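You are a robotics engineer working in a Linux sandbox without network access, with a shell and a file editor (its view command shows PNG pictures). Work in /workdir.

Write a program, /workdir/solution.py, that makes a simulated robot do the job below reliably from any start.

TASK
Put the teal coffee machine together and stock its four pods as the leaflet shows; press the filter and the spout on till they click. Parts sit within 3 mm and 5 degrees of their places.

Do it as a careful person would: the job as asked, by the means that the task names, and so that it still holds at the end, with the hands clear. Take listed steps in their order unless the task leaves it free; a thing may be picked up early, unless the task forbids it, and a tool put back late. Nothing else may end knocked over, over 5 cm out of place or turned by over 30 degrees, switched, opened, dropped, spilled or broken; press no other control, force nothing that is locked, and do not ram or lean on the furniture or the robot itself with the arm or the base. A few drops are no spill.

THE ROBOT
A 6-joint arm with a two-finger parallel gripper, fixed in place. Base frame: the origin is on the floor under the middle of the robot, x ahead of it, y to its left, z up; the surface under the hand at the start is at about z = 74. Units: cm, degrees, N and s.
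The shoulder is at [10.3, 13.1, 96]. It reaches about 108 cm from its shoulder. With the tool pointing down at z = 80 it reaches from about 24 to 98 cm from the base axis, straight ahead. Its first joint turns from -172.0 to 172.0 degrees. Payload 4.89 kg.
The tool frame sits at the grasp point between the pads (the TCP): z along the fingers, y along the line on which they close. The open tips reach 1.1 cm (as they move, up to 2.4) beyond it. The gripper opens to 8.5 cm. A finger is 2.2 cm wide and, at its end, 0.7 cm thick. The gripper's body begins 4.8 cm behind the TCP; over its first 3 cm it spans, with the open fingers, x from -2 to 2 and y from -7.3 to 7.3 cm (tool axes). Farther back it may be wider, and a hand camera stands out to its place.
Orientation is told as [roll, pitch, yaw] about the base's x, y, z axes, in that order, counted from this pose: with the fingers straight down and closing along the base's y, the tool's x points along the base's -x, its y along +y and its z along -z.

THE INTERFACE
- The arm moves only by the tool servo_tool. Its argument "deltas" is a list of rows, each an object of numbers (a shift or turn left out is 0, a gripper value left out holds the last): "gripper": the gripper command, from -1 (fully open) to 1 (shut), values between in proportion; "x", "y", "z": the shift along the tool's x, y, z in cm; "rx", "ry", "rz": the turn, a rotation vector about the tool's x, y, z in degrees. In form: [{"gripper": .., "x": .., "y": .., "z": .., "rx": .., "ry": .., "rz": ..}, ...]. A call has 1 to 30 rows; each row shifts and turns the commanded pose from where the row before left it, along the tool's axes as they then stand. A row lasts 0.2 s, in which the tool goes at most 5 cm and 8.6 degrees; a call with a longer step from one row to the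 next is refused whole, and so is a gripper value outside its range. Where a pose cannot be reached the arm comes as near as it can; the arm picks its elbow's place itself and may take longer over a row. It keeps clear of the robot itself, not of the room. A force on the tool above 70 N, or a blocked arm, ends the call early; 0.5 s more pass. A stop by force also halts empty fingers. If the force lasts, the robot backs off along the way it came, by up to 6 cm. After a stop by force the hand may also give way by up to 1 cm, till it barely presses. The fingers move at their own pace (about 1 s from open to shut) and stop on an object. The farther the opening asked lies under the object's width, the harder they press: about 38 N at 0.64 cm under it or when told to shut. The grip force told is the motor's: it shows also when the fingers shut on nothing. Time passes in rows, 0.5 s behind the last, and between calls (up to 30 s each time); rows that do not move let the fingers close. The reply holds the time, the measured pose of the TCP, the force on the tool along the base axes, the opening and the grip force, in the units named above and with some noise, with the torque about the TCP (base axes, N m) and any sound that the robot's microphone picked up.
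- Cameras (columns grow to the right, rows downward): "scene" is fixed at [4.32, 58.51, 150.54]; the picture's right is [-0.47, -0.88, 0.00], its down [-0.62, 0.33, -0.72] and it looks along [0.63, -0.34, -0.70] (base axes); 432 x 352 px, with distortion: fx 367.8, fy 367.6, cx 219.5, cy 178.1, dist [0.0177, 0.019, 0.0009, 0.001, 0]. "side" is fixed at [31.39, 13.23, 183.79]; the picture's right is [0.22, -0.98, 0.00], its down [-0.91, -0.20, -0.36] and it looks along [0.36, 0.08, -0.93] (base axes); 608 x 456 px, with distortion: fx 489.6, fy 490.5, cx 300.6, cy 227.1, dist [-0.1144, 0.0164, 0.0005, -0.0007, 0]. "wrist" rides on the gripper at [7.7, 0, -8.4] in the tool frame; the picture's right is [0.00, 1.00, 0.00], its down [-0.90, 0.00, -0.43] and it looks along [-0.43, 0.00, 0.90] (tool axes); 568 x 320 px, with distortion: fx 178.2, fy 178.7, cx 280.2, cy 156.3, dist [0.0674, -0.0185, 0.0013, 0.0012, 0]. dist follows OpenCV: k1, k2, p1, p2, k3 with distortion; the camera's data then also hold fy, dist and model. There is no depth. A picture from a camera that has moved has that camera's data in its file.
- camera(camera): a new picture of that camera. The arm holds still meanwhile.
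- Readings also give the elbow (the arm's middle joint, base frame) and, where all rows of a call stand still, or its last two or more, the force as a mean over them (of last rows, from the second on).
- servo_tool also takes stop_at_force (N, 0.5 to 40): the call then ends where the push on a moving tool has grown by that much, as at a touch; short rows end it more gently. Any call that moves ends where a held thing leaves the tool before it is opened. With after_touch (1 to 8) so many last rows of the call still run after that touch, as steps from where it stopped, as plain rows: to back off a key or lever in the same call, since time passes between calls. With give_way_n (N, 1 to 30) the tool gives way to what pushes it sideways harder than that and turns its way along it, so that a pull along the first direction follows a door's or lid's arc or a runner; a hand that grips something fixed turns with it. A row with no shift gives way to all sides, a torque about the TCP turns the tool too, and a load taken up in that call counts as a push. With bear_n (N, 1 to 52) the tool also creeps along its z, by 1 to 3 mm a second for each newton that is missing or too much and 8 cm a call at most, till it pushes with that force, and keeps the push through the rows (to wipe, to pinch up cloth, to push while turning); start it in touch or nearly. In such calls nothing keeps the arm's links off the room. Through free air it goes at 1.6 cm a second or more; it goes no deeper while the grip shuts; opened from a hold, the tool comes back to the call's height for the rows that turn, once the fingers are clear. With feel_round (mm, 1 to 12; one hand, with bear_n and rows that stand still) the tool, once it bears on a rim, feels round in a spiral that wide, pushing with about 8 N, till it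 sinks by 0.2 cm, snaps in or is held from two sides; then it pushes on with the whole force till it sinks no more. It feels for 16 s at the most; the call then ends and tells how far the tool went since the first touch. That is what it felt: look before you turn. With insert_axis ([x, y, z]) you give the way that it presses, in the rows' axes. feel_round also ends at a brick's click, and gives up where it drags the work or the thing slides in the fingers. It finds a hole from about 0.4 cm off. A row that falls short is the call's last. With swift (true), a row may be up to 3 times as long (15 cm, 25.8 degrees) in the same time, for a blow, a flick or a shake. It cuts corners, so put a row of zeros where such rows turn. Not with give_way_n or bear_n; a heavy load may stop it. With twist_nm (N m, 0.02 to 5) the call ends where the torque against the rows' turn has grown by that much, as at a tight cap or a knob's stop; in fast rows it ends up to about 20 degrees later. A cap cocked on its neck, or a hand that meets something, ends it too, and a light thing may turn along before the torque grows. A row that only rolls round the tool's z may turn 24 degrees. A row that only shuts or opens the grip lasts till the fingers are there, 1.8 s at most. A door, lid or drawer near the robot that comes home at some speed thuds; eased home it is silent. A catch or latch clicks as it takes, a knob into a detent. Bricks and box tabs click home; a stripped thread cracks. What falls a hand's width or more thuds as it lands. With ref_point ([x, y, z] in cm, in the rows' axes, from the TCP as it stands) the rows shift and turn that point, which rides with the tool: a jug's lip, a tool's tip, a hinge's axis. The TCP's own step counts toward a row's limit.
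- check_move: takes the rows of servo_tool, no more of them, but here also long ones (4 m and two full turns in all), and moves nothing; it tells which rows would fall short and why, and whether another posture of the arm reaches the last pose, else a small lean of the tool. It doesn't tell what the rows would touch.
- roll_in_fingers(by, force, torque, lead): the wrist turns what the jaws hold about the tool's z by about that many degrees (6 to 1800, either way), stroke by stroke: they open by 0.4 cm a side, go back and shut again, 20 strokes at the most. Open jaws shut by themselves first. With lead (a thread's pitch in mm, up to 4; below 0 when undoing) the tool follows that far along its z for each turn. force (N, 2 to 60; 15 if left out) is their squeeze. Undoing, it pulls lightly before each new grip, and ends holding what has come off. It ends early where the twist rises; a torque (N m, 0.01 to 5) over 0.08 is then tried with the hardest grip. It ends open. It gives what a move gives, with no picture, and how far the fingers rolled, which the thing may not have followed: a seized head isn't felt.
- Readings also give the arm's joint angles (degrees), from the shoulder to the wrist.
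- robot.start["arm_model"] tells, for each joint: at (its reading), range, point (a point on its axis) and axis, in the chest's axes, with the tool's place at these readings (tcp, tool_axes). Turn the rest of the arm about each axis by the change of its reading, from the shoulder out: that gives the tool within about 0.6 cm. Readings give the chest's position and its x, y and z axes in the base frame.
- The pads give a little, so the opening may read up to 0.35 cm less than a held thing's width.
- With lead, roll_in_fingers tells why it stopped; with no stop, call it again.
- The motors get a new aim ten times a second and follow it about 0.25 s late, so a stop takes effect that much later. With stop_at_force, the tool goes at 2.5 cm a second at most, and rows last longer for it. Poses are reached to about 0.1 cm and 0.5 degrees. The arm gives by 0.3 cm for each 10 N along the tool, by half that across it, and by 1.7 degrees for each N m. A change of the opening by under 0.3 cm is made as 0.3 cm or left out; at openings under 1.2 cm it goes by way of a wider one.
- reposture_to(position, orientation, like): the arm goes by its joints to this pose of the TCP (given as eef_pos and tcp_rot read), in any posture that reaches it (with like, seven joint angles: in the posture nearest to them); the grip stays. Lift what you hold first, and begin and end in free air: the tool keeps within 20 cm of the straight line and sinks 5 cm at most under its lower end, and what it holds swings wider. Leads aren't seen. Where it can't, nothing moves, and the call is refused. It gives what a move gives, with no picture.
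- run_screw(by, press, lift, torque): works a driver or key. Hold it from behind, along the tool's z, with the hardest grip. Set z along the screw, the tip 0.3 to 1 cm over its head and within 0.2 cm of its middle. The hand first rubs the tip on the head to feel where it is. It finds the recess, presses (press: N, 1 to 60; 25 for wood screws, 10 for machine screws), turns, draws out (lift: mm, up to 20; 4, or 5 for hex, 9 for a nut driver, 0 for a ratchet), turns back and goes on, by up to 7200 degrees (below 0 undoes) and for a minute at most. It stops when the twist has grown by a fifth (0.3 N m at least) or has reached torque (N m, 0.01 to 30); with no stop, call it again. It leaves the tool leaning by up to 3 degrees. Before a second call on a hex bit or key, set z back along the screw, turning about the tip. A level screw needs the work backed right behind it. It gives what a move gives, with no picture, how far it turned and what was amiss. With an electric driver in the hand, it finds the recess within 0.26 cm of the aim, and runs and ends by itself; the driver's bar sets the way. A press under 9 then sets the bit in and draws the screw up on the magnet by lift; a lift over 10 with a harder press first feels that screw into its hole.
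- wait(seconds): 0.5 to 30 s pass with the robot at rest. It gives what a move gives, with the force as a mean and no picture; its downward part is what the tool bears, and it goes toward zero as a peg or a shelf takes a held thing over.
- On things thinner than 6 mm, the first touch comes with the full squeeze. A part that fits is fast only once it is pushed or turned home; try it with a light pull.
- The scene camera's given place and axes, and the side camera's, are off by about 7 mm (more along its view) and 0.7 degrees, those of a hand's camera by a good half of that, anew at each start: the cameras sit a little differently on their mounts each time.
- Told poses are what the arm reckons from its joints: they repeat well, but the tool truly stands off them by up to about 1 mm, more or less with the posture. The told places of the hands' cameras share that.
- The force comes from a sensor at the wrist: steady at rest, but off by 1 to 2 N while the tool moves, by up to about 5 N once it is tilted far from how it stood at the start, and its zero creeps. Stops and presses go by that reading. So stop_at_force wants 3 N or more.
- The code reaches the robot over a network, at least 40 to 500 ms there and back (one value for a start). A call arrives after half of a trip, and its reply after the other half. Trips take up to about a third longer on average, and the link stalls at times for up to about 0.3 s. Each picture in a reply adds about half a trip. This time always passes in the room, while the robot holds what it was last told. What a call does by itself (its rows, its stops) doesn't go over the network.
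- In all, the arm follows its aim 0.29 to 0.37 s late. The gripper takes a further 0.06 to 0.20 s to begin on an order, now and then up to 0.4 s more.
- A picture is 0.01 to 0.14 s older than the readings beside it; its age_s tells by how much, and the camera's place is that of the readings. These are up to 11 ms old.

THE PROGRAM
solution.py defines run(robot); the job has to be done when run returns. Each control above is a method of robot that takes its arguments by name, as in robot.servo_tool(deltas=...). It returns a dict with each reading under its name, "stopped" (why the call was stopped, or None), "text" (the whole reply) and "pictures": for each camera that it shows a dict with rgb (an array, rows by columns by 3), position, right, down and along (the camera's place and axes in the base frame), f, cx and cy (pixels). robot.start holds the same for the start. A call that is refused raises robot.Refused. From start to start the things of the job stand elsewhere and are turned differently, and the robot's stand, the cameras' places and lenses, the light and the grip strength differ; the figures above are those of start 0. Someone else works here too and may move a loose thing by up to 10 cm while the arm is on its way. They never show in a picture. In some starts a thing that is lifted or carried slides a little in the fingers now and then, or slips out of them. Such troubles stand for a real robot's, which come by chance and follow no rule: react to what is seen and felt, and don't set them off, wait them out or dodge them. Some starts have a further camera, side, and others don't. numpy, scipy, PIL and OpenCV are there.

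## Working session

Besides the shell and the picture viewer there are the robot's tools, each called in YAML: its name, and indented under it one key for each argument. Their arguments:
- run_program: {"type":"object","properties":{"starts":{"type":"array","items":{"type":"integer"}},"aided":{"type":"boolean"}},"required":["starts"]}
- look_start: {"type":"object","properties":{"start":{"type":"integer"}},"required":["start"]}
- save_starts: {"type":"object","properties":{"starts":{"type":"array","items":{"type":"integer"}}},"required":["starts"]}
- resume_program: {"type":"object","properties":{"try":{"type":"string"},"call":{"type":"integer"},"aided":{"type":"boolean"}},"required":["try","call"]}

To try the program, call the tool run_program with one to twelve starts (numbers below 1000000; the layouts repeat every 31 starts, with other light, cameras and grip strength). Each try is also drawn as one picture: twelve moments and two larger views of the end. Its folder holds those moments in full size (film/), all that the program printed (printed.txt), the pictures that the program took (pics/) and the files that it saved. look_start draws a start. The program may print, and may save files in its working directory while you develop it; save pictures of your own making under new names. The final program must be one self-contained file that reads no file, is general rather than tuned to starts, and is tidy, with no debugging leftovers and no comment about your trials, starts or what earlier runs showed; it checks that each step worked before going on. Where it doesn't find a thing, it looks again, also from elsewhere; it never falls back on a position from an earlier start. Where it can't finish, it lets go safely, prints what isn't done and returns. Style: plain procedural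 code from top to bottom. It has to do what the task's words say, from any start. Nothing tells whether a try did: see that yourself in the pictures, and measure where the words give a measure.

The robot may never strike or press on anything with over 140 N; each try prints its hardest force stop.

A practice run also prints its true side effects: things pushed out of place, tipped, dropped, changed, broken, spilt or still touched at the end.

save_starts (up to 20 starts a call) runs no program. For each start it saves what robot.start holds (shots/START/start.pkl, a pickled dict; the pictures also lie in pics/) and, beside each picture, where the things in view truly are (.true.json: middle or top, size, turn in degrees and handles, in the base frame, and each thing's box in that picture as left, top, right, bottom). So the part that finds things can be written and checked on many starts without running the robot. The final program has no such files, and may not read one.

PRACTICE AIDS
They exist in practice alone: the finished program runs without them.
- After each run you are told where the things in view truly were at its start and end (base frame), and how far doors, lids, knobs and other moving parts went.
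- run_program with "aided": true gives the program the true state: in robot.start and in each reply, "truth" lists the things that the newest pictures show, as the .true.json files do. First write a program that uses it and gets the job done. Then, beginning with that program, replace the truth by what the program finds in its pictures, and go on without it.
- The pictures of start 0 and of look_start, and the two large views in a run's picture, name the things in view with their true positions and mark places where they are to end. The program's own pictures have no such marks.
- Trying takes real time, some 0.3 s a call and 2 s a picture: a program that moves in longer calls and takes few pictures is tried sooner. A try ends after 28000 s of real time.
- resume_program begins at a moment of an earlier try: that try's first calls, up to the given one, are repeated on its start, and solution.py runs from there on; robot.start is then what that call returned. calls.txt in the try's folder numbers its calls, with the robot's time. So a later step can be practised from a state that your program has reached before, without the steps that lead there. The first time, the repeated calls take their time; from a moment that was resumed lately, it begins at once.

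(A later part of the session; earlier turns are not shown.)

```bash
cd /workdir && cat src/20_models.py src/30_arm.py
```

```text
# ---------------------------------------------------------------- the things

TABLE = 74.0        # height of the table top
TRAY = 0.4          # height of a tray's floor over it
PLATE = 2.2         # height of the machine's base plate
STAND = 1.6         # height of the block that the spout may rest on
ROUND = 24          # turns that stand for a round part's symmetry


def model(blocks, lines=(), turns=2, grips=(0,), pinches=(), spacing=0.35):
    """A thing made of blocks.  Its origin is under its middle and its long side runs along y.

    grips: the blocks to close the fingers round, best first.  pinches: further pieces to
    take it by where it has fallen over, each with the direction in which the fingers close."""
    lines = list(lines) + [outline(*(b.half[:2] - b.wall), b.rounding - b.wall,
                                   b.centre[2] + b.mouth * (b.half[2] + 0.01), b.centre)
                           for b in blocks if b.wall]
    corners = np.concatenate([b.hull.points for b in blocks])
    centre = (corners.min(0) + corners.max(0)) / 2
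    holds = [(blocks[k] if isinstance(k, int) else k, across, 2 * rank)
             for rank, k in enumerate(grips) for across in (X, Y)[:1 if turns == ROUND else 2]]
    return SimpleNamespace(
        blocks=blocks, turns=turns, corners=corners, holds=holds + [(*pinch, 6) for pinch in pinches],
        centre=centre, radius=length(corners - centre).max(),
        balance=np.average([b.centre for b in blocks], 0, [b.half.prod() for b in blocks]),
        edges=edge_samples(blocks, lines, spacing), skin=skin_samples(blocks, 400))


def vessel(body, *others, **details):
    """An open box, which can also be pinched by a wall."""
    (hx, hy, hz), z, half = body.half, body.centre[2], body.wall / 2
    walls = [(block(half, hy - 0.8, 0, z - hz, z + hz, at=(hx - half, 0)), X),
             (block(hx - 0.8, half, 0, z - hz, z + hz, at=(0, hy - half)), Y)]
    return model([body, *others], pinches=walls, **details)


def handle(z, colour):
    return block(0.69, 1.99, 0.35, z, z + 1.4, colour, bevel=0.2)


def rim(at, hx, hy, r=0.45):
    return block(hx + 0.35, hy + 0.35, r + 0.35, PLATE, PLATE + 0.5, at=at, wall=0.22)


def lid(hx, hy, colour):
    return model([block(hx, hy, 0.45, 0.6, 0.9, colour), handle(0.9, colour),
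                  block(hx - 0.28, hy - 0.28, 0.25, 0, 0.6, foot=0.2)],
                 grips=[1, 0], pinches=[(block(hx - 0.5, hy - 0.5, 0.2, 0, 0.9), Z)])


def pod(colour):
    return model([post(1.45, 0.1, 2.85, colour, taper=0.32, bevel=0.42), post(1.85, 0, 0.1, colour)],
                 turns=ROUND, pinches=[(post(1.85, -0.45, 0.6), X)])


POD_RINGS = {'red': (-6.9, -8.5), 'green': (-11.9, -8.5),
             'purple': (-6.9, -3.5), 'gold': (-11.9, -3.5)}
JUG, BOX, DRIP, TANK, TOWER, PEG = (0.5, -6.2), (-10.2, 6.2), (10, -6.8), (-0.5, 6), (10, 6), (10, -1.2)

MODELS = {
    'machine': model(
        [block(14.58, 11.78, 1.4, 0.42, PLATE, 'black', bevel=0.18), block(9, 7, 1, 0, 0.42),
         block(3.98, 5.19, 0.82, PLATE, 16.2, 'teal', TOWER),
         block(3.68, 4.88, 0.5, 16.2, 17.0, None, TOWER, bevel=0.18),
         block(2.2, 1.65, 0.3, 11.2, 13.2, 'teal', (10, -0.84)),
         block(0.68, 0.48, 0.1, 13.2, 14.7, None, PEG, bevel=0.25),
         rim(JUG, 2.9, 2.9, 2.9), rim(BOX, 2.8, 4.0), rim(DRIP, 2.9, 3.8), rim(TANK, 2.9, 4.7)],
        [ring(r, z, at) for at in POD_RINGS.values() for r, z in ((2.3, 2.68), (1.94, 2.57))],
        turns=1, spacing=0.5),
    'leaflet': model([block(21, 14.85, 0.1, -0.2, 0, 'white')],
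                     [outline(4.2, 3.35, 0.4, 0, (12, -10.35)), outline(3.9, 3.15, 0, 0, (-16.1, -10.55))],
                     turns=1, spacing=1.0),
    'jug': model([post(2.9, 0, 7.42, 'steel', wall=0.25, foot=0.13)], turns=ROUND),
    'pod box': vessel(block(2.8, 4.0, 0.55, 0, 8, 'slate', wall=0.3)),
    'drip tray': vessel(block(2.9, 3.8, 0.53, 0, 2.2, 'grey', wall=0.3, foot=0.23),
                        lines=[outline(2.62, 3.52, 0.2, 0.42)]),
    'whisk': model([post(1.86, 0, 0.8, 'steel', bevel=0.07), post(0.76, 0.8, 1.7, 'white'),
                    post(0.65, 1.7, 6.2, 'white', bevel=0.2)], turns=ROUND, grips=[2]),
    'float': model([post(0.8, 0, 2.8, 'red', bevel=0.2)], turns=ROUND),
    'round lid': model([post(2.9, 0.7, 0.86, 'black'), post(0.89, 0.86, 2.4, 'black', bevel=0.2),
                        post(2.55, 0, 0.7, foot=0.2)],
                       turns=ROUND, grips=[1], pinches=[(post(2.35, 0, 0.9), Z), (post(2.9, 0.2, 1.3), X)]),
    'box lid': lid(2.8, 4.0, 'grey'),
    'cup grid': model(
        [block(0.23, 3.8, 0.1, 0.6, 1.7, 'steel', (x, 0)) for x in (-2.65, 2.65)]
        + [block(2.5, 0.2, 0.02, 0.8, 0.9, 'steel', (0, side * y))
           for side in (-1, 1) for y in (1.2, 2.0, 2.8, 3.6)]
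        + [block(0.15, 3.5, 0.1, 0, 0.6, None, (x, 0)) for x in (-2.45, 2.45)],
        grips=[block(2.88, 3.8, 0.1, 0.6, 1.7)]),
    'tank': vessel(block(2.9, 4.7, 0.55, 0, 14, 'clear', wall=0.08, foot=0.1)),
    'socket': model([post(1.8, 0.2, 1.6, 'clear', wall=0.15)]),    # it shows on the tank's floor
    'filter': model([post(1.6, 0, 7, 'white', bevel=0.2, foot=0.3),
                     post(0.7, 7, 12.7, 'blue', bevel=0.2)],
                    [ring(1.62, z) for z in (5.2, 6.1)], turns=ROUND, grips=[1, 0]),
    'tank lid': lid(2.9, 4.7, 'black'),
    'brew unit': model([block(2.53, 3.74, 0.3, 0, 5.05, 'black', bevel=0.25),
                        block(0.7, 2.0, 0.4, 5.05, 6.6, 'orange', bevel=0.2)],
                       [ring(0.57, 5.3, (x, y)) for x in (-1.6, 1.6) for y in (-2.5, 2.5)],
                       grips=[1, 0]),
    'hood': vessel(block(4.0, 5.2, 0.8, 0, 3.7, 'teal', bevel=0.2, wall=0.22, mouth=-1),
                   handle(3.7, 'steel'), grips=[1]),
    'spout': model([block(1.8, 3.8, 0.55, 1.6, 2.8, 'teal', bevel=0.3),
                    block(1.4, 3.57, 0.2, 0, 1.6, None, (0, 0.12)),
                    post(0.47, -1.1, 0, 'black', at=(0, -2.5), foot=0.15)], turns=1, grips=[0, 1]),
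    **{colour + ' pod': pod(colour) for colour in POD_RINGS},
}
DARK, LIGHT = -1, 1
MARKS = {   # what tells a part's ends apart: place, outward normal, step to either side, shade
    'float': [((0, 0, 0), -Z, 0.6 * aside, DARK) for aside in (X, Y)],
    'spout': [((1.4 * s, 1.3, z), s * X, 0.4 * Y, DARK) for s in (-1, 1) for z in (0.3, 0.7, 1.1)]
    + [((0.47 * s, -2.5, -0.5), s * X, 0.9 * Y, DARK) for s in (-1, 1)]
    + [((0, -2.97, -0.5), -Y, 0.9 * X, DARK), ((0, -2.5, -1.1), -Z, 0.9 * X, DARK),
       ((0, 2.5, 0), -Z, 1.1 * X, DARK)],
    **{name: [(b.centre + (b.half - 0.1) * aside + b.mouth * b.half * Z, b.mouth * Z, 0.45 * aside, LIGHT)
              for b in MODELS[name].blocks[:1] for aside in (X, -X, Y, -Y)]
       for name in ('jug', 'pod box', 'drip tray', 'hood')}}
SPOUT_HOLE = np.array([0, 2.5, 0])
TOPPLY = ('float', 'spout')                          # these may lie any way up
LEAFLET_LEAN = pose((0, 7.43, 13.06), turn(X, 60))   # the sheet, from the middle of its foot
TABLE_TOP = (-31, 88), (-58, 18)                     # the table's edges, from there too
WALL_GAP = 16, 22                                    # least and greatest distance of the wall
WALL = [block(200, 20, 1, 0, 200, at=(0, 20)), block(200, 34, 1, 69, 100, at=(0, -4))]      # with its shelf


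def seat(at, z, on, depth, click=False):
    """A part's place on the machine, what carries it there, and how deep it goes in."""
    return SimpleNamespace(place=pose((*at, z)), on=on, depth=depth, click=click)


STEPS = {   # in the leaflet's order
    'drip tray': seat(DRIP, PLATE, 'machine', 0.6),
    'jug': seat(JUG, PLATE, 'machine', 0.6),
    'pod box': seat(BOX, PLATE, 'machine', 0.6),
    'float': seat(DRIP, PLATE + 0.4, 'drip tray', 1.8),
    'whisk': seat(JUG, PLATE + 0.4, 'jug', 7.1),
    'cup grid': seat(DRIP, PLATE + 1.6, 'drip tray', 1.5),
    'round lid': seat(JUG, PLATE + 6.9, 'jug', 0.6),
    'box lid': seat(BOX, PLATE + 7.4, 'pod box', 0.6),
    'tank': seat(TANK, PLATE, 'machine', 0.6),
    'filter': seat(TANK, PLATE + 0.4, 'tank', 13.6, click=True),
    'tank lid': seat(TANK, PLATE + 13.4, 'tank', 0.6),
    'brew unit': seat(TOWER, 12.5, 'machine', 4.5),
    'hood': seat(TOWER, 16.2, 'machine', 2.4),
    'spout': seat((PEG[0], PEG[1] - 2.5), 13.2, 'machine', 1.5, click=True),
    **{colour + ' pod': seat(at, PLATE, 'machine', 0.6) for colour, at in POD_RINGS.items()},
}

# ---------------------------------------------------------------- the arm

SHOULDER = np.array([6.0, 0.0, 96.0])
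UPPER, FORE, OFFSET, WRIST, HAND = 42.5, 39.2, 13.4, 10.0, 24.2
LOWEST = np.radians([-100, -45, 4, -40, 20, -164])
HIGHEST = np.radians([150, 108, 150, 250, 160, 164])
WIDEST = 8.5
DOWNWARD = np.diag([-1.0, 1.0, -1.0])


def arm_points(joints):
    """The tool's pose, the elbow, the forearm's end and the wrist's middle for joint angles."""
    q = np.moveaxis(joints, -1, 0)[..., None]
    out = X * np.cos(q[0]) + Y * np.sin(q[0])
    left = np.cross(Z, out)
    pitch = q[1] + q[2] - q[3]
    upper, fore, back, link = [out * np.sin(a) + Z * np.cos(a)
                               for a in (q[1], q[1] + q[2], pitch, pitch + np.pi / 2)]
    elbow = SHOULDER + UPPER * upper
    end = elbow + FORE * fore
    wrist = end + OFFSET * left + WRIST * link
    z = left * np.cos(q[4]) - back * np.sin(q[4])
    x = -link * np.cos(q[5]) - np.cross(z, link) * np.sin(q[5])
    tool = pose(wrist + HAND * z, np.stack([x, np.cross(z, x), z], -1))
    return SimpleNamespace(tool=tool, elbow=elbow, end=end, wrist=wrist, left=left, link=link)


def joints_for(tools):
    """Joint angles for tool poses, and whether the arm can take them."""
    x, z = tools[..., :3, 0], tools[..., :3, 2]
    wrist = tools[..., :3, 3] - HAND * z - SHOULDER
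    q0 = (np.arctan2(wrist[..., 1], wrist[..., 0])
          - np.arcsin(np.minimum(OFFSET / length(wrist[..., :2]), 1)))
    out = X * np.cos(q0)[..., None] + Y * np.sin(q0)[..., None]
    left = np.cross(Z, out)
    link = unit(np.cross(z, left))
    end = wrist - WRIST * link
    r, h = (end * out).sum(-1), end[..., 2]
    q2 = np.arccos(np.clip((r * r + h * h - UPPER ** 2 - FORE ** 2) / (2 * UPPER * FORE), -1, 1))
    q1 = np.arctan2(r, h) - np.arctan2(FORE * np.sin(q2), UPPER + FORE * np.cos(q2))
    q3 = q1 + q2 - np.arctan2(-link[..., 2], (link * out).sum(-1))
    q4 = np.arccos(np.clip((z * left).sum(-1), -1, 1))
    q5 = np.arctan2(-(x * np.cross(z, link)).sum(-1), -(x * link).sum(-1))
    joints = np.stack([q0, q1, q2, q3, q4, q5], -1)
    meets_body = (q0 > np.radians(24)) & (q1 < np.radians(-12))
    return joints, ((joints > LOWEST) & (joints < HIGHEST)).all(-1) & ~meets_body


def tip_depth(width):
    """How far the finger tips reach beyond the TCP at an opening."""
    return np.sqrt(5.75 ** 2 - (width / 2 - 0.57) ** 2) - 3.3


def ball_row(a, b, radius, count):
    return np.c_[np.linspace(a, b, count), np.full(count, radius)]


@lru_cache(None)
def hand_balls(width):
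    """Balls (x, y, z, radius) that fill the gripper and its camera at an opening."""
    tip, half = tip_depth(width), width / 2
    bend = np.interp(width, [0, WIDEST], [0.68, -0.12])
    knee_y, knee_z = 3.06 + 3.17 * np.cos(bend), -8.35 + 3.17 * np.sin(bend)
    balls = [ball_row([0, 0, -10.2], [0, 0, -26], 3.95, 8),
             ball_row([4.5, 0, -11.5], [6.5, 0, -10.5], 1.1, 2),
             ball_row([-4.3, 0, -9.3], [-4.3, 0, -11.7], 2.2, 2), [[8.3, 0, -9.7, 2.4]]]
    for s in (-1, 1):
        pad = s * (half + 0.38)
        balls += [ball_row([x, pad, tip - 0.35], [x, pad, tip - 3.6], 0.38, 6)
                  for x in (-0.75, 0, 0.75)]
        for x in (-0.7, 0.7):
            balls += [ball_row([x, s * (half + 0.9), tip - 3.2], [x, s * (half + 2.4), tip - 5], 0.7, 3),
                      ball_row([x, s * (half + 2.5), tip - 5.9], [x, s * knee_y, knee_z], 0.75, 4)]
        balls += [ball_row([x, s * (half + 0.75), tip - 4.45], [x, s * 1.6, -7.4], 0.7, 4)
                  for x in (-1.3, 0, 1.3)]
        balls += [[[0, s * 4.4, -8.2, 1.3], [0, s * 1.3, -7.0, 2.1]]]
    return np.concatenate(balls)


def gap_to(blocks, T, centres, radii):
    """For each row of balls, its least distance from the blocks at T (exact below 6 cm)."""
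    gaps = np.full(centres.shape[:2], 6.0)
    for solid in blocks:
        near = length(centres - apply(T, solid.centre)) < solid.radius + radii + 6
        if near.any():
            local = apply(inverse(T), centres[near])
            distance = distance_to(solid, local) - np.broadcast_to(radii, near.shape)[near]
            gaps[near] = np.minimum(gaps[near], distance)
    return gaps.min(1)


def bench(w):
    """The frame of table and wall, at the leaflet's foot."""
    return w.where['leaflet'] @ inverse(LEAFLET_LEAN)


def room_for(w, centres, radii, ignore=()):
    """For each row of balls, its least distance from the known things and the wall."""
    gap = np.full(len(centres), 6.0)
    if 'leaflet' in w.where:
        gap = gap_to(WALL, bench(w) @ pose(w.wall * Y), centres, radii)
    low, high = centres.min((0, 1)) - 6 - np.max(radii), centres.max((0, 1)) + 6 + np.max(radii)
    for name, T in w.where.items():
        thing = MODELS[name]
        middle = apply(T, thing.centre)
        if name not in ignore and length(middle - middle.clip(low, high)) < thing.radius:
            gap = np.minimum(gap, gap_to(thing.blocks, T, centres, radii))
    return gap


def clearance(w, tools, width, load=None, ignore=()):
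    """The room left round arm, hand and load at each tool pose; -9 where the arm can't go."""
    joints, able = joints_for(tools)
    gaps = np.full(len(tools), -9.0)
    if not able.any():
        return gaps
    tools, arm = tools[able], arm_points(joints[able])
    balls = hand_balls(round(width, 1))
    if load is not None:
        balls = np.r_[balls, np.c_[load, np.zeros(len(load))]]
    forearm = np.linspace(arm.elbow, arm.end, 10, axis=1)[:, 3:]
    links = np.stack([arm.end + k * arm.left for k in (-2.5, 4, 7.5, 10.5)]
                     + [arm.wrist - k * arm.link for k in (3.3, 6.6, 10, 12.5)], 1)
    centres = np.concatenate([apply(tools, balls[:, :3]), forearm, links], 1)
    radii = np.r_[balls[:, 3], np.full(15, 4.6)]
    gap = (centres[..., 2] - radii).min(1) - w.floor
    own = apply(tools, [[0, 0, 0], [0, 0, -9], [8, 0, -10]])
    gap = np.minimum(gap, length(own[:, :, None] - forearm[:, None]).min((1, 2)) - 10)
    gap = np.minimum(gap, length(own[..., :2] - SHOULDER[:2]).min(1) - 24)
    free = gap > -0.5
    if free.any():
        gap[free] = np.minimum(gap[free], room_for(w, centres[free], radii, ignore))
    gaps[able] = gap
    return gaps


def load_points(w):
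    """Points on the held part, in the tool's frame."""
    if w.held is None:
        return None
    thing = MODELS[w.held.name]
    return apply(w.held.pose, np.r_[thing.corners[::3], thing.skin.at[::4]])


def note_reply(w, reply):
    """Keep the newest readings, and notice if the held part is gone."""
    w.reply = reply
    rotation = Rotation.from_euler('xyz', reply['tcp_rot'], degrees=True).as_matrix() @ DOWNWARD
    w.tool = pose(reply['eef_pos'], rotation)
    w.width = float(np.clip(reply['gripper_width'], 0, WIDEST))
    w.clicked |= bool(re.search('heard:.*(snap|click)', reply['text']))
    if w.held and ('left the tool' in reply['text'] or w.width < w.held.width / 2 - 0.3):
        name, w.held = w.held.name, None
        w.hint[name] = w.tool[:3, 3]
        raise Trouble(f'the {name} slipped out of the fingers')


def servo(w, tools, settle=2, **options):
    """Send the tool through these poses, one per row.  False if it was stopped on the way.

    w.aim follows the commanded pose, which the arm meets only to about a millimetre."""
    tools = list(tools) + [tools[-1]] * settle
    for first in range(0, len(tools), 30):
        way = [w.aim] + tools[first:first + 30]
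        rows = [dict(zip(('x', 'y', 'z', 'rx', 'ry', 'rz'), step_between(a, b).tolist()))
                for a, b in zip(way, way[1:])]
        reply = w.robot.servo_tool(deltas=rows, **options)
        w.aim = way[-1]
        if reply['stopped']:
            fine = np.concatenate([straight(a, b, 20) for a, b in zip(way, way[1:])])
            w.aim = fine[length(fine[:, :3, 3] - reply['eef_pos']).argmin()]
        note_reply(w, reply)
        if reply['stopped']:
            break
    if length(w.tool[:3, 3] - w.aim[:3, 3]) > 0.18 or angle_between(w.tool, w.aim) > 0.8:
        w.aim = w.tool
    return not reply['stopped']


def slide(w, goal, stride, **options):
    """Move in a straight line, in rows no longer than stride."""
    step = step_between(w.aim, goal)
    count = int(max(length(step[:3]) / stride, length(step[3:]) / min(4 * stride, 7))) + 1
    return servo(w, straight(w.aim, goal, count)[1:], **options)


def set_opening(w, width):
    command = float(np.clip(1 - 2 * width / WIDEST, -1, 1))
    note_reply(w, w.robot.servo_tool(deltas=[{'gripper': command}]))


def way_up(tool, direction):
    """Poses that rise from a tool pose, drawn in where the arm would be over-stretched."""
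    tools = [tool]
    while tools[-1][2, 3] < TABLE + 42 and len(tools) < 90:
        inward = unit((SHOULDER - tools[-1][:3, 3]) * [1, 1, 0])
        rise = direction if len(tools) < 16 else Z
        options = shifted(tools[-1], 0.6 * unit(rise + np.arange(0, 3, 0.25)[:, None] * inward))
        able = joints_for(options)[1]
        if not able.any():
            break
        tools.append(options[able.argmax()])
    return np.array(tools)


def joint_line(a, b):
    ends = joints_for(np.array([a, b]))[0]
    count = int(np.abs(ends[1] - ends[0]) @ [90, 80, 60, 30, 30, 14] / 0.8) + 2
    tools = arm_points(np.linspace(*ends, count)).tool
    tools[0], tools[-1] = a, b
    return tools


def lowered(w, tools):
    """The same way, with the load no higher over the things than it needs to be."""
    heights, drops = tools[:, 2, 3], np.arange(1.0, 24)
    below = shifted(tools[:, None], -drops[:, None] * Z).reshape(-1, 4, 4)
    free = clearance(w, below, w.width, load_points(w)).reshape(len(tools), -1) > 2.5
    need = heights - np.cumprod(free, 1).sum(1)
    need[[0, -1]] = heights[[0, -1]]
    apart = length(tools[:, None, :2, 3] - tools[:, :2, 3]) + angle_between(tools[:, None], tools) / 30
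    return shifted(tools, np.minimum((need - 1.5 * apart).max(1) - heights, 0)[:, None] * Z)


def plan_path(w, goal):
    """Up, across and down to the goal: tool poses and the room at each, or None."""
    def room(tools):
        return clearance(w, tools, w.width, load_points(w))

    ends = []
    for tool in (w.aim, goal):
        ways = []
        for direction in (Z, -tool[:3, 2]):
            tools = way_up(tool, direction)
            gaps = room(tools)
            free = np.argmin(np.r_[gaps >= min(gaps[0] - 0.15, 0.5), False])
            ways.append((tools[:max(free, 1)], gaps[:max(free, 1)]))
        ends.append(max(ways, key=lambda way: way[0][-1, 2, 3] + 2 * way[1][:12].clip(0, 2).mean())[0])
    up, down = ends
    for margin in (3.5, 1.2):
        for height in np.arange(min(up[0, 2, 3], down[0, 2, 3]), TABLE + 46, 3.0):
            i, j = [min(np.searchsorted(way[:, 2, 3], height), len(way) - 1) for way in (up, down)]
            across = joint_line(up[i], down[j])
            gaps = room(across)
            from_end = 0.8 * np.minimum(np.arange(len(gaps)), np.arange(len(gaps))[::-1])
            least = max(min(gaps[0], gaps[-1]) - 0.2, 0.5)
            if (gaps >= np.minimum(margin, least + 0.1 * from_end)).all():
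                tools = np.concatenate([up[:i], across, down[:j][::-1]])
                tools = lowered(w, tools) if w.held else tools
                return tools, room(tools)
    return None


def travel(w, goal, feeling=0):
    """Go to a tool pose round the things, slowly where they are near.  False if there is no way.

    For about the last feeling cm, a touch stops the arm."""
    path = plan_path(w, goal)
    if path is None:
        return False
    tools, gaps = path
    stride = np.clip(0.6 * minimum_filter1d(gaps, 7), 0.6, 3.0 if w.held else 4.0)
    steps = np.maximum(length(np.diff(tools[:, :3, 3], axis=0)),
                       angle_between(tools[1:], tools[:-1]) * stride.max() / 7.5) + 1e-6
    along = np.r_[0, np.cumsum(steps)]
    stride = np.minimum(stride, 0.7 + 0.6 * np.minimum(along, along[-1] - along))
    clock = np.r_[0, np.cumsum(steps / stride[1:])]
    marks = np.interp(np.linspace(0, clock[-1], int(clock[-1]) + 2)[1:], clock, np.arange(len(tools)))
    rows = []
    for mark in marks[:-1]:
        k = int(mark)
        rows.append(straight(tools[k], tools[k + 1], 50)[round(50 * (mark - k))])
    rows = np.array(rows + [goal])
    swift = np.argmax(np.r_[length(rows[:, :3, 3] - goal[:3, 3]) < feeling, True])
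    for part, options in ((rows[:swift], {}), (rows[swift:], {'stop_at_force': 9})):
        if len(part) and not servo(w, part, **options) and length(w.tool[:3, 3] - goal[:3, 3]) > 0.5:
            raise Trouble(f"the arm was stopped on its way ({w.reply['stopped']})")
    return True
```

```bash
cd /workdir && cat src/40_camera.py src/50_vision.py
```

```text
# ---------------------------------------------------------------- the hand camera


def project(w, view, points):
    """Pixels of points in a view, and whether the view shows them clear of the hand."""
    local = apply(inverse(view.tool @ w.mount), points)
    depth = np.maximum(local[..., 2], 0.4 * length(local))
    x, y = local[..., 0] / depth, local[..., 1] / depth
    k1, k2, p1, p2, k3 = view.distortion
    rr = x * x + y * y
    stretch = 1 + rr * (k1 + rr * (k2 + rr * k3))
    u = (x * stretch + 2 * p1 * x * y + p2 * (rr + 2 * x * x)) * view.lens[0, 0] + view.lens[0, 2]
    v = (y * stretch + 2 * p2 * x * y + p1 * (rr + 2 * y * y)) * view.lens[1, 1] + view.lens[1, 2]
    rows, columns = view.free.shape
    shown = view.free[v.round().clip(0, rows - 1).astype(int), u.round().clip(0, columns - 1).astype(int)]
    return np.stack([u, v], -1).astype(np.float32), shown & (depth == local[..., 2])


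def eye_of(w, view):
    return (view.tool @ w.mount)[:3, 3]


def sample(image, pixels):
    return cv2.remap(image, pixels, None, cv2.INTER_LINEAR, borderMode=cv2.BORDER_REPLICATE)


def view_from(w, picture):
    """A picture of the hand camera, with the tool's pose and the pixels the hand leaves free."""
    rows, columns = picture['rgb'].shape[:2]
    lens = np.array([[picture['f'], 0, picture['cx']],
                     [0, picture.get('fy', picture['f']), picture['cy']], [0, 0, 1]])
    distortion = np.array(picture.get('dist', np.zeros(5)), float)
    grid = np.mgrid[0.5:rows:2, 0.5:columns:2][::-1].reshape(2, -1).T
    rays = unit(np.c_[cv2.undistortPoints(grid[:, None], lens, distortion)[:, 0], np.ones(len(grid))])
    balls = hand_balls(round(w.width, 1))
    centres = apply(inverse(w.mount), balls[:, :3])
    seen = centres[:, 2] > balls[:, 3] * 0.5
    limits = np.sqrt((length(centres) ** 2 - (balls[:, 3] + w.mount_doubt) ** 2).clip(0))
    covered = (rays @ centres[seen].T > limits[seen]).any(1).reshape((rows + 1) // 2, -1)
    free = cv2.resize((~covered).astype(np.uint8), (columns, rows), interpolation=cv2.INTER_NEAREST)
    free = cv2.erode(free, np.ones((5, 5)), borderValue=0).astype(bool)
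    image = cv2.GaussianBlur(picture['rgb'].astype(np.float32), (0, 0), 0.5)
    return SimpleNamespace(tool=w.tool, lens=lens, distortion=distortion, free=free, image=image,
                           load={w.held.name: w.tool @ w.held.pose} if w.held else {})


def look(w):
    return view_from(w, w.robot.camera(camera='wrist')['pictures']['wrist'])


def hidden(eye, points, where):
    """Which points the things at these poses hide from the eye."""
    out = np.zeros(len(points), bool)
    if not len(points):
        return out
    middle = points.mean(0)
    spread = length(points - middle).max()
    for name, T in where.items():
        thing = MODELS[name]
        centre = apply(T, thing.centre)
        share = np.clip((centre - middle) @ (eye - middle) / length(eye - middle) ** 2, 0, 1)
        if length(middle + share * (eye - middle) - centre) < thing.radius + spread:
            back = inverse(T)
            for solid in thing.blocks:
                if solid.colour != 'clear':
                    out[~out] = hidden_by(solid, apply(back, eye), apply(back, points[~out]))
    return out


def look_at(w, point, distance, elevation, unlike=(), side=None, wrist=None, ignore=()):
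    """Move the camera to where it sees a point from about that far and that high, and look.

    It keeps away from the directions of the views in unlike, near the direction side and
    near the wrist angle wrist."""
    azimuth, rise, scale, roll = [a.ravel() for a in np.meshgrid(
        np.arange(0, 360, 30), np.clip(elevation + np.array([0, -12, 12, -25, 25, -40]), 12, 89),
        [1, 1.25, 1.6], np.arange(0, 360, 30))]
    facing = turn(Z, azimuth) @ turn(Y, 90.0 + rise) @ turn(Z, roll)
    towards = facing[:, :, 2]
    eyes = point - towards * (distance * scale)[:, None]
    tools = pose(eyes, facing @ turn(X, -8.0)) @ inverse(w.mount)
    joints, able = joints_for(tools)
    cost = (np.abs(rise - elevation) / 12 + 4 * (scale - 1) + 1.5 * (1 + tools[:, 2, 2])
            + np.abs(joints - joints_for(w.aim)[0]) @ [0.5, 0.5, 0.3, 0.3, 0.3, 0.3])
    for view in unlike:
        cost += 5 * np.exp(8 * (towards @ unit(point - eye_of(w, view)) - 1))
    if side is not None:
        cost += 8 * (1 + towards @ side)
    if wrist is not None:
        cost += 2 * np.abs(joints[:, 5] - np.radians(wrist))
    order = np.argsort(cost)
    order = order[able[order]][:600]
    others = {name: T for name, T in w.where.items() if name not in ignore}
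    order = order[clearance(w, tools[order], w.width, load_points(w)) > 2.0]
    for k in sorted(order[:150], key=lambda k: hidden(eyes[k], point[None], others)[0])[:4]:
        if travel(w, tools[k]):
            return look(w)
    raise OutOfReach('no place to look from can be reached')


def look_round(w, point, distance, elevations):
    """Views of a point from different sides, as many of them as can be had."""
    views = []
    for elevation in elevations:
        with suppress(OutOfReach):
            views.append(look_at(w, point, distance, elevation, views, ignore=w.where))
    return views

# ---------------------------------------------------------------- seeing the things

COLOURS = {   # ranges of hue (degrees, from -30), saturation and value
    'black': (-30, 330, 0, 1, 0, 0.36), 'grey': (-30, 330, 0, 0.27, 0.14, 0.8),
    'white': (-30, 330, 0, 0.44, 0.34, 1), 'red': (-30, 14, 0.45, 1, 0.2, 1),
    'orange': (14, 40, 0.5, 1, 0.15, 1), 'gold': (31, 60, 0.42, 1, 0.25, 1),
    'green': (80, 155, 0.3, 1, 0.12, 1), 'teal': (145, 210, 0.17, 1, 0.05, 0.7),
    'clear': (110, 235, 0.04, 0.65, 0.2, 1), 'blue': (200, 240, 0.35, 1, 0.15, 1),
    'purple': (250, 320, 0.25, 1, 0.12, 1), 'slate': (-30, 330, 0, 0.45, 0.04, 0.62),
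    'table': (10, 70, 0.06, 0.9, 0.36, 1)}


def has_colour(rgb, colour):
    hue, saturation, value = cv2.split(cv2.cvtColor(rgb.clip(0, 255) / 255, cv2.COLOR_RGB2HSV))
    channels = ((hue + 30) % 360 - 30, saturation, value)
    limits = COLOURS[colour]
    return np.all([(c >= low) & (c <= high)
                   for c, low, high in zip(channels, limits[::2], limits[1::2])], 0)


def unhidden(w, view, name, T, points):
    """Pixels of a thing's points, and which of them the view shows."""
    pixels, shown = project(w, view, points)
    shown[shown] = ~hidden(eye_of(w, view), points[shown], {**w.where, **view.load, name: T})
    return pixels, shown


def skin_in(w, view, name, T):
    """Pixels of the points on a thing's faces, and which of them show and face the camera."""
    skin = MODELS[name].skin
    points = apply(T, skin.at)
    pixels, shown = unhidden(w, view, name, T, points)
    return pixels, shown & ((unit(eye_of(w, view) - points) @ T[:3, :3] * skin.normal).sum(1) > 0.4)


def edge_profiles(w, view, name, T, reach):
    """The picture's contrast across each visible piece of a thing's outline, in half pixels."""
    edges, camera = MODELS[name].edges, view.tool @ w.mount
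    sight = apply(inverse(T), camera[:3, 3]) - edges.at
    chosen = np.nonzero((sight * edges.first).sum(1) * (sight * edges.second).sum(1) < 0)[0]
    points = apply(T, edges.at[chosen])
    pixels, shown = unhidden(w, view, name, T, points)
    chosen, points, pixels = chosen[shown], points[shown], pixels[shown]
    if len(chosen) < 4:
        return None
    tangent = project(w, view, points + 0.1 * edges.along[chosen] @ T[:3, :3].T)[0] - pixels
    weight = np.minimum(10 * length(tangent) * edges.length[chosen], 4)
    tangent = unit(tangent)
    normal = tangent[:, ::-1] * [1, -1]
    local = apply(inverse(camera), points)
    slope = np.c_[normal, -(normal * local[:, :2]).sum(1) / local[:, 2]] * view.lens[0, 0] / local[:, 2:]
    across = np.arange(-reach - 0.5, reach + 0.6, 0.5)[:, None] * normal[:, None] + pixels[:, None]
    strips = [cv2.remap(view.image, (across + k * tangent[:, None]).astype(np.float32), None,
                        cv2.INTER_CUBIC, borderMode=cv2.BORDER_REPLICATE) for k in (-1, 0, 1)]
    strip = sum(strips) / 3
    contrast = length(strip[:, 2:] - strip[:, :-2])
    lengthwise = length(strips[2] - strips[0])[:, 1:-1] / 2
    crest = contrast / (maximum_filter1d(contrast, 7, axis=1) + 1e-6)
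    return SimpleNamespace(points=points, slope=slope @ camera[:3, :3].T, weight=weight, contrast=contrast,
                           ridge=crest ** 3 * ((contrast - lengthwise - 1) / (contrast + 4)).clip(0))


def outline_in(w, views, name, T, reach):
    """The edge profiles of all views together, or None where none shows the thing."""
    parts = [vars(p) for p in (edge_profiles(w, view, name, T, reach) for view in views) if p]
    return parts and SimpleNamespace(**{k: np.concatenate([p[k] for p in parts]) for k in parts[0]})


def nearest_edges(seen):
    """For each profile, how many pixels off its edge lies and how far it is to be trusted."""
    offsets = (np.arange(seen.ridge.shape[1]) - seen.ridge.shape[1] // 2) / 2
    peak = (seen.ridge * np.exp(-offsets ** 2 / 8))[:, 1:-1].argmax(1) + 1
    rows = np.arange(len(peak))
    a, b, c = [seen.contrast[rows, peak + k] for k in (-1, 0, 1)]
    offset = offsets[peak] + 0.25 * np.clip((c - a) / np.maximum(2 * b - a - c, 1e-3), -2, 2)
    return offset, seen.weight * seen.ridge[rows, peak] / (1 + (offset / 0.8) ** 2)


def levers(seen, centre):
    """Pixels by which each edge moves for a cm of shift and a degree of turn about a centre."""
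    return np.c_[seen.slope, np.radians(np.cross(seen.points - centre, seen.slope))]


def refine(w, views, name, T, spread, frame=np.eye(3), pivot=None):
    """Fit a thing's outline to the views.  spread: the doubt in shift and turn along frame."""
    pivot = MODELS[name].centre if pivot is None else pivot
    scale = np.kron(np.eye(2), frame) * np.asarray(spread, float)
    seen = outline_in(w, views, name, T, 1)
    if not seen:
        return T
    reach = int(np.clip(2.5 * length(levers(seen, apply(T, pivot)) @ scale).max(), 3, 30))
    seen = outline_in(w, views, name, T, reach)
    effect = (2 * levers(seen, apply(T, pivot)) @ scale).astype(np.float32)
    random, best = np.random.default_rng(0), np.zeros(6)
    for width in (1.2, 0.5, 0.2):
        ridge = gaussian_filter1d(seen.ridge, 0.5 + 0.15 * reach * width, axis=1)
        trials = best + width * random.normal(size=(500, 6)) * (np.arange(500) > 0)[:, None]
        columns = (effect @ trials.T + 2 * reach + 0.5).astype(int).clip(0, 4 * reach)
        votes = seen.weight @ np.take_along_axis(ridge, columns, 1) / seen.weight.sum()
        best = trials[(votes - 0.003 * (trials ** 2).sum(1)).argmax()]
    for _ in range(3):
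        fitted = nudged(T, scale @ best, pivot)
        seen = outline_in(w, views, name, fitted, 3)
        if not seen:
            return T
        offset, trust = nearest_edges(seen)
        effect = levers(seen, apply(fitted, pivot)) @ scale
        weighted = 0.25 * effect.T * trust
        best = best + np.linalg.solve(weighted @ effect + np.eye(6), weighted @ offset - best)
    return nudged(T, scale @ best, pivot)


def likeness(w, views, name, T):
    """How well the views bear out a thing at a pose: 0 to 1, and how many pixels of outline show."""
    seen = outline_in(w, views, name, T, 3)
    if not seen:
        return 0.0, 0.0
    edges = np.average(seen.ridge[:, 5:8].max(1), weights=seen.weight)
    skin, right = MODELS[name].skin, [np.ones(1)]
    for view in views:
        pixels, shown = skin_in(w, view, name, T)
        for colour in set(skin.colour[shown]) & set(COLOURS) - {'clear'}:
            right.append(has_colour(sample(view.image, pixels[None, shown & (skin.colour == colour)]), colour)[0])
    return edges * min(1.0, 0.3 + np.concatenate(right).mean()), seen.weight.sum()


@lru_cache(None)
def resting_poses(name):
    """The ways a thing can rest on a level surface at z = 0, the most upright first."""
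    thing = MODELS[name]
    if name == 'leaflet':
        return [LEAFLET_LEAN]
    hull = ConvexHull(thing.corners)
    found = []
    for plane in sorted(np.unique(hull.equations.round(4), axis=0).tolist(), key=lambda p: p[2]):
        down = unit(plane[:3])
        T = pose(-plane[3] * Z - swing(down, -Z) @ thing.centre * [1, 1, 0], swing(down, -Z))
        corners = apply(T, thing.corners)
        feet = corners[corners[:, 2] < 0.06, :2] - apply(T, thing.balance)[:2]
        steady = ConvexHull(feet, qhull_options='QJ').equations[:, 2].max() < -0.05
        alike = [(spins(thing.turns)[:, :3, :3] @ -other[2, :3] @ down).max() > 0.97 for other in found]
        if steady and not any(alike):
            found.append(T)
    return found + [pose(STAND * Z)] * (name == 'spout')


def usual_poses(name):
    """The ways a thing rests if it hasn't been dropped."""
    return resting_poses(name)[:None if name in TOPPLY else 1]


def wedged_poses(name):
    """A thing at all leans, and at all heights at which it could be caught on others."""
    thing, poses = MODELS[name], []
    for tilt in range(0, 181, 20):
        count = max(1, round(18 * np.sin(np.radians(tilt)) / thing.turns))
        for lean in turn(X, tilt) @ turn(Z, np.arange(count) * 360 / thing.turns / count):
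            poses += [pose(z * Z - lean @ thing.centre, lean) for z in np.arange(1.2, 22, 1.2)]
    return poses


def top_view(name, T):
    """Edge points with their heading, and coloured points, of a thing seen from above."""
    thing = MODELS[name]
    edges, skin, up = thing.edges, thing.skin, T[2, :3]
    first, second = edges.first @ up, edges.second @ up
    rim = (np.maximum(first, second) > 0.15) & (np.minimum(first, second) <= 0.15)
    rim &= (np.abs(edges.along @ up) < 0.9) & ~hidden(500 * Z, apply(T, edges.at), {name: T})
    total = np.cumsum(edges.length * rim)
    count = int(min(10 + 12 * thing.radius, 200))
    chosen = np.searchsorted(total, (np.arange(count) + 0.5) * total[-1] / count)
    along = edges.along[chosen] @ T[:3, :3].T
    top = (skin.normal @ up > 0.4) & np.isin(skin.colour, list(COLOURS))
    top = np.nonzero(top & ~hidden(500 * Z, apply(T, skin.at), {name: T}))[0]
    alike = [top[skin.colour[top] == colour] for colour in set(skin.colour[top])]
    patches = [(apply(T, skin.at[group[::len(group) // 16 + 1]]), skin.colour[group[0]]) for group in alike]
    return apply(T, edges.at[chosen]), np.degrees(np.arctan2(along[:, 1], along[:, 0])), patches


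def flat_pictures(w, views, centre, half, cell, height):
    """The views laid on a level square round centre, each with the trust due to its cells."""
    steps = np.arange(-half, half + 1) * cell
    grid = np.stack(np.broadcast_arrays(centre[0] + steps, centre[1] + steps[:, None], height), -1)
    images, trusts = [], []
    for view in views:
        pixels, shown = project(w, view, grid)
        sight = eye_of(w, view) - grid
        images.append(sample(view.image, pixels))
        trusts.append(shown * sight[..., 2].clip(0) ** 4 / length(sight) ** 6)
    trusts = np.array(trusts, np.float32)
    return images, trusts / (trusts.sum(0) + 1e-9)


def edge_field(image):
    """Edge strength and direction as complex numbers whose angle is twice the edge's heading."""
    gx, gy = cv2.Sobel(image, -1, 1, 0, scale=1 / 8), cv2.Sobel(image, -1, 0, 1, scale=1 / 8)
    field = (gy * gy - gx * gx).sum(-1) - 2j * (gx * gy).sum(-1)
    return field / (np.abs(field) + 8 * np.sqrt(np.abs(field)) + 16)


def candidates(w, views, names, centre, radius, ways, floor):
    """Likely poses of things lying in these ways round centre: (score, name, pose), best first."""
    size = max(MODELS[name].radius for name in names)
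    cell = max(0.3, size / 30)
    inner, border = int(radius / cell), int(1.5 * size / cell) + 2

    @lru_cache(None)
    def level(k):
        images, trusts = flat_pictures(w, views, centre, inner + border, cell, floor + 2 * cell * k)
        return images, trusts, sum(edge_field(image) * t for image, t in zip(images, trusts))

    @lru_cache(None)
    def layer(k, cue):
        images, trusts, field = level(k)
        if cue in COLOURS:
            return sum(has_colour(image, cue) * t for image, t in zip(images, trusts))
        facing = (field * np.exp(-2j * np.radians(15 * cue))).real.astype(np.float32)
        return cv2.GaussianBlur(facing, (0, 0), 0.6)

    def mean_over(points, cues):
        total = np.zeros((2 * inner + 1, 2 * inner + 1), np.float32)
        for (x, y, k), cue in zip(np.rint(points / [cell, cell, 2 * cell]).astype(int).tolist(), cues):
            total += layer(k, cue)[border + y:border + y + len(total), border + x:border + x + len(total)]
        return total / len(points)

    found = []
    for name in names:
        thing = MODELS[name]
        for rest in ways(name):
            points, headings, patches = top_view(name, rest)
            period = 360 / thing.turns if abs(rest[2, 2]) > 0.999 else 360
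            yaws = np.arange(0, period, 15 if period == 15 else min(130 * cell / thing.radius, 15))
            scores = []
            for yaw, spin in zip(yaws, turn(Z, yaws)):
                score = mean_over(points @ spin.T, (np.rint((headings + yaw) / 15).astype(int) % 12).tolist())
                for spots, colour in patches:
                    share = mean_over(spots @ spin.T, [colour] * len(spots))
                    score *= (0.1 + 0.9 * share) ** (0.75 / len(patches))
                scores.append(score)
            score, best_yaw = np.max(scores, 0), yaws[np.argmax(scores, 0)]
            score *= 0.55 if rest[2, 2] < 0.9 or ways is wedged_poses else 1
            for _ in range(3):
                y, x = np.unravel_index(score.argmax(), score.shape)
                at = [centre[0] + (x - inner) * cell, centre[1] + (y - inner) * cell, floor]
                found.append((score[y, x], name, pose(at, turn(Z, best_yaw[y, x])) @ rest))
                cv2.circle(score, (int(x), int(y)), 6, -1, -1)
    return sorted(found, key=lambda item: -item[0])
```

```bash
cd /workdir && cat src/60_plan.py
```

```text
# ---------------------------------------------------------------- choosing a grasp

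PAD = 1.1           # half the width of a finger pad


def variants(name, T):
    """The poses that a part's symmetry makes alike.  A round part gets one with a level x axis."""
    turns = MODELS[name].turns
    roll = np.degrees(np.arctan2(-T[2, 0], T[2, 1])) if turns == ROUND and abs(T[2, 2]) < 0.95 else 0.0
    return T @ pose(rotation=turn(Z, roll)) @ spins(turns)


def flat_face(solid, across):
    """Points in a block's middle plane over which its face towards across is flat."""
    axes = [np.linspace(-h, h, 1 + 2 * int(h / step + 0.5)) if not a and h > 0 else [0]
            for h, step, a in zip(solid.half - 0.08, (0.25, 0.25, 0.1), across)]
    points = solid.centre + np.stack(np.meshgrid(*axes), -1).reshape(-1, 3)
    return points[distance_to(solid, points + across * solid.half) < 0.004]


def pad_places(face, across, tilts):
    """Ways to lay a pad on a face: its tip, the direction it points, and the points it covers."""
    for tilt in tilts:
        inward = turn(across, tilt) @ -(X if across[2] else Z)
        sideways = np.cross(across, inward)
        aside, ahead = face @ sideways, face @ inward
        for offset in 0.6 * np.arange(-12, 13) + aside.mean():
            under = np.abs(aside - offset) < PAD - 0.25
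            for depth in (0.7, 1.0, 1.4, 1.9, 2.5) if under.any() else ():
                tip = ahead[under].min() + depth
                yield offset * sideways + tip * inward, inward, face[under & (ahead < tip - 0.15)]


def skewed(tools, degrees):
    """Tool poses turned about the upright through the middle of their pads."""
    middle = tools[..., :3, 3] + tools[..., :3, 2]
    return pose(middle) @ pose(rotation=turn(Z, degrees)) @ pose(-middle) @ tools


def own_room(thing, tools, width, opening):
    """The room between the part and the open hand, where the tips will be once it shuts."""
    balls = hand_balls(round(opening, 1))
    centres = apply(tools, balls[:, :3] + (tip_depth(width) - tip_depth(opening)) * Z)
    return gap_to(thing.blocks, np.eye(4), centres, balls[:, 3])


@lru_cache(None)
def grasps_of(name):
    """The grasps of a part, in groups of one width: tool poses in the part's frame, and costs."""
    thing, groups = MODELS[name], []
    for solid, across, penalty in thing.holds:
        width = round(2 * solid.half @ across, 2)
        if width > WIDEST - 0.45:
            continue
        lopsided = thing.turns == 1 or solid.centre[:2].any()
        tilts = np.arange(-172.5 if lopsided else 0, 181, 7.5)
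        tools, costs = [], []
        for tip, inward, patch in pad_places(flat_face(solid, across), across,
                                             [0] if across[2] and thing.turns == ROUND else tilts):
            middle = patch.mean(0)
            spread = length(patch - middle).mean()
            lever = length((middle - thing.balance) * [1, 1, 0.1])
            if name == 'spout':     # it would swivel if pressed on beside its hole
                lever = 2.5 * length((middle - SPOUT_HOLE)[:2])
            for y in (across, -across) if spread > 0.17 else ():
                tools.append(pose(tip - tip_depth(width) * inward + across * (solid.centre @ across),
                                  np.c_[np.cross(y, inward), y, inward]))
                costs.append(0.6 / spread + 0.35 * lever + penalty + 3 * (width > 7) + 10 * (width > 7.7))
        tools, costs = np.array(tools), np.array(costs)
        clean = own_room(thing, tools, width, width) > -0.22
        tools, costs = tools[clean], costs[clean]
        for skew in (0, 7, -7, 14, -14, 20, -20) if name == 'tank' and not penalty else (0,):
            opening = min(width + 1.8 + abs(skew) / 10, WIDEST)
            room = own_room(thing, skewed(tools, skew), width, opening)
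            total = costs + 2 * (0.4 - room).clip(0) + abs(skew) / 3
            groups.append(SimpleNamespace(width=width, opening=opening, skew=skew,
                                          tools=tools[room > 0.2], costs=total[room > 0.2]))
    return groups


@lru_cache(None)
def landings(name):
    """Poses on a surface at z = 0 from which a part settles safely when it is let go.

    Their costs favour those that leave it upright, then those from which it has little to tip."""
    thing, poses, costs = MODELS[name], [], []
    axes = turn(Z, np.arange(0, 360, 45)) @ X
    for rest in resting_poses(name)[:-1 if name == 'spout' else None]:
        corners = apply(rest, thing.corners) - apply(rest, thing.balance)
        rolls = thing.turns == ROUND and abs(rest[2, 2]) < 0.9
        frail = (corners[:, 2].min() < -0.75 * thing.radius or rolls) and rest[2, 2] < 0.9
        alike = [rest] if abs(rest[2, 2]) > 0.999 else variants(name, rest)[::1 + thing.turns // ROUND]
        for lean, axis in [(0, X)] + [(lean, axis) for lean in range(10, 70, 10) for axis in axes]:
            lifts = -(turn(axis, np.arange(0, lean + 16, 5.0))[:, 2] @ corners.T).min(1)
            if lean == 0 or (np.diff(lifts) > 0).all():
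                leaning = pose(rotation=turn(axis, lean))
                middle, low = apply(leaning @ rest, thing.centre), apply(leaning @ rest, thing.corners)[:, 2].min()
                poses += list(shifted(leaning, -np.r_[middle[:2], low]) @ alike)
                costs += [(tilt_of(rest) / 28) ** 2 + lean / 8 + 8 * frail] * len(alike)
    return np.array(poses), np.array(costs)


def landing_costs(name, grasps, opening):
    """The cost of each landing for each grasp; infinite where the hand would meet the table."""
    poses, costs = landings(name)
    balls, table = hand_balls(round(opening, 1)), []
    for T, cost in zip(poses, costs):
        upward = (T @ grasps)[:, 2]
        lowest = (upward[:, :3] @ balls[:, :3].T - balls[:, 3]).min(1) + upward[:, 3]
        table.append(np.where((lowest > 0.25) & (upward[:, 2] < -0.3), cost + 5 * (1 + upward[:, 2]), np.inf))
    return np.transpose(table)


def posture_cost(tools):
    """How awkward the arm stands at tool poses; infinite where it can't take them."""
    joints, able = joints_for(tools)
    q = np.degrees(joints)
    cost = ((1 + tools[..., 2, 2]) * 4 + np.hypot(tools[..., 0, 2], tools[..., 1, 2])
            + (25 - q[..., 2]).clip(0) / 12 + (np.abs(q[..., 5]) - 135).clip(0) / 20
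            + (np.abs(q[..., 4] - 90) - 45).clip(0) / 15)
    return np.where(able, cost, np.inf)


def crowding(w, name, stops, opening, cost):
    """Add to cost for tight room at each of the stops; infinite where there is none."""
    gaps = np.where(np.isfinite(cost), 9.0, -9.0)
    for tools in stops:
        alive = gaps > 0.15
        gaps[alive] = np.minimum(gaps[alive], clearance(w, tools[alive], opening, ignore=[name]))
    return np.where(gaps > 0.15, cost + 2.5 * (1.2 - gaps).clip(0) ** 2, np.inf)


def finger_tips(tools, group):
    return apply(tools, [(0, side * group.opening / 2, tip_depth(group.width)) for side in (-1, 1)])


def plan_move(w, name, direct):
    """The best grasp that takes a part to its seat (direct) or else to a landing; None if none."""
    thing, rise = MODELS[name], STEPS[name].depth + 1.2
    starts = variants(name, w.where[name])
    places = STEPS[name].place @ spins(thing.turns)
    best = SimpleNamespace(cost=np.inf)
    for group in grasps_of(name):
        if group.costs.min() > best.cost:
            continue
        picks = skewed(starts @ group.tools[:, None], group.skew)
        pick_cost = posture_cost(picks)
        for tool, tips in w.balked:
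            apart = length(finger_tips(picks, group)[..., None, :] - tips).min((-1, -2))
            pick_cost += 2 * (apart < 2) + 3 * (apart < 2) * (angle_between(picks, tool) < 25)
        puts = w.where['machine'] @ places @ group.tools[:, None]
        release = min(group.width + 1, WIDEST)
        put_cost = posture_cost(puts) if direct else landing_costs(name, group.tools, release)
        bound = group.costs + pick_cost.min(1) + put_cost.min(1)
        for batch in np.array_split(np.argsort(bound), 1 + pick_cost.size // 250):
            batch = batch[bound[batch] < best.cost]
            if not len(batch):
                break
            closing = tip_depth(group.width) - tip_depth(group.opening)
            a = crowding(w, name, [picks[batch] @ pose(k * Z) for k in (closing, -2, -4.5)],
                         group.opening, pick_cost[batch])
            if group.skew:
                turned = (picks[batch] @ inverse(group.tools[batch, None])).reshape(-1, 4, 4)
                room = room_for(w, apply(turned, thing.skin.at), 0.0, [name])
                a[room.reshape(a.shape) < 0.3] = np.inf
            total = group.costs[batch, None] + a.min(1, keepdims=True) + put_cost[batch]
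            if direct:
                stops = [shifted(puts[batch], k * Z) for k in (0, rise / 2, rise, rise + 3)]
                total = crowding(w, name, stops, release - 0.2, total)
            i, j = np.unravel_index(total.argmin(), total.shape)
            if total[i, j] < best.cost:
                best = SimpleNamespace(cost=total[i, j], group=group, grasp=group.tools[batch[i]],
                                       pick=picks[batch[i], a[i].argmin()], place=places[j] if direct else None)
    return best if np.isfinite(best.cost) else None


def bare_spots(w, name, shun=None):
    """A few spots within easy reach where pictures show a bare surface with room for the part."""
    size = MODELS[name].radius
    spots = table_spots(w, 2, size + 4)
    room = room_for(w, (spots + 2 * Z)[:, None], size + 4, [name])
    cost = (np.abs(length((spots - SHOULDER)[:, :2]) - 60).clip(8) / 2 - room
            + length(spots - w.where.get(name, w.tool)[:3, 3]) / 8)
    if shun is not None:
        cost += (size + 16 - length(spots - shun)).clip(0)
    centre = spots[cost.argmin()]
    views = look_round(w, centre, 30, [85, 70, 70])
    if not views:
        raise Trouble('no bare spot can be seen')
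    for view in views if w.held else ():
        corners = project(w, view, apply(view.load[name], MODELS[name].corners))[0].astype(np.int32)
        view.free = cv2.fillConvexPoly(view.free.astype(np.uint8), cv2.convexHull(corners), 0) > 0
    images, trusts = flat_pictures(w, views, centre, 90, 0.3, TABLE)
    rough = 0.5 * (1 - trusts.sum(0))
    for image, trust in zip(images, trusts):
        edges = np.abs(edge_field(cv2.GaussianBlur(image, (0, 0), 0.7)))
        rough += trust * (12 * (edges - 0.4).clip(0) + ~has_colour(image, 'table'))
    steps = np.arange(-45, 46) * 0.3
    cone = (size + 3.5 - np.hypot(steps, steps[:, None])).clip(0)
    rough = cv2.filter2D(np.pad(rough, 1, constant_values=1), -1, cone / cone.sum(),
                         borderType=cv2.BORDER_REPLICATE)
    x, y = (np.rint((spots - centre)[:, :2] / 0.3).astype(int) + 91).clip(0, 182).T
    return spots[np.argsort(cost + 150 * rough[y, x])[:4]]
```

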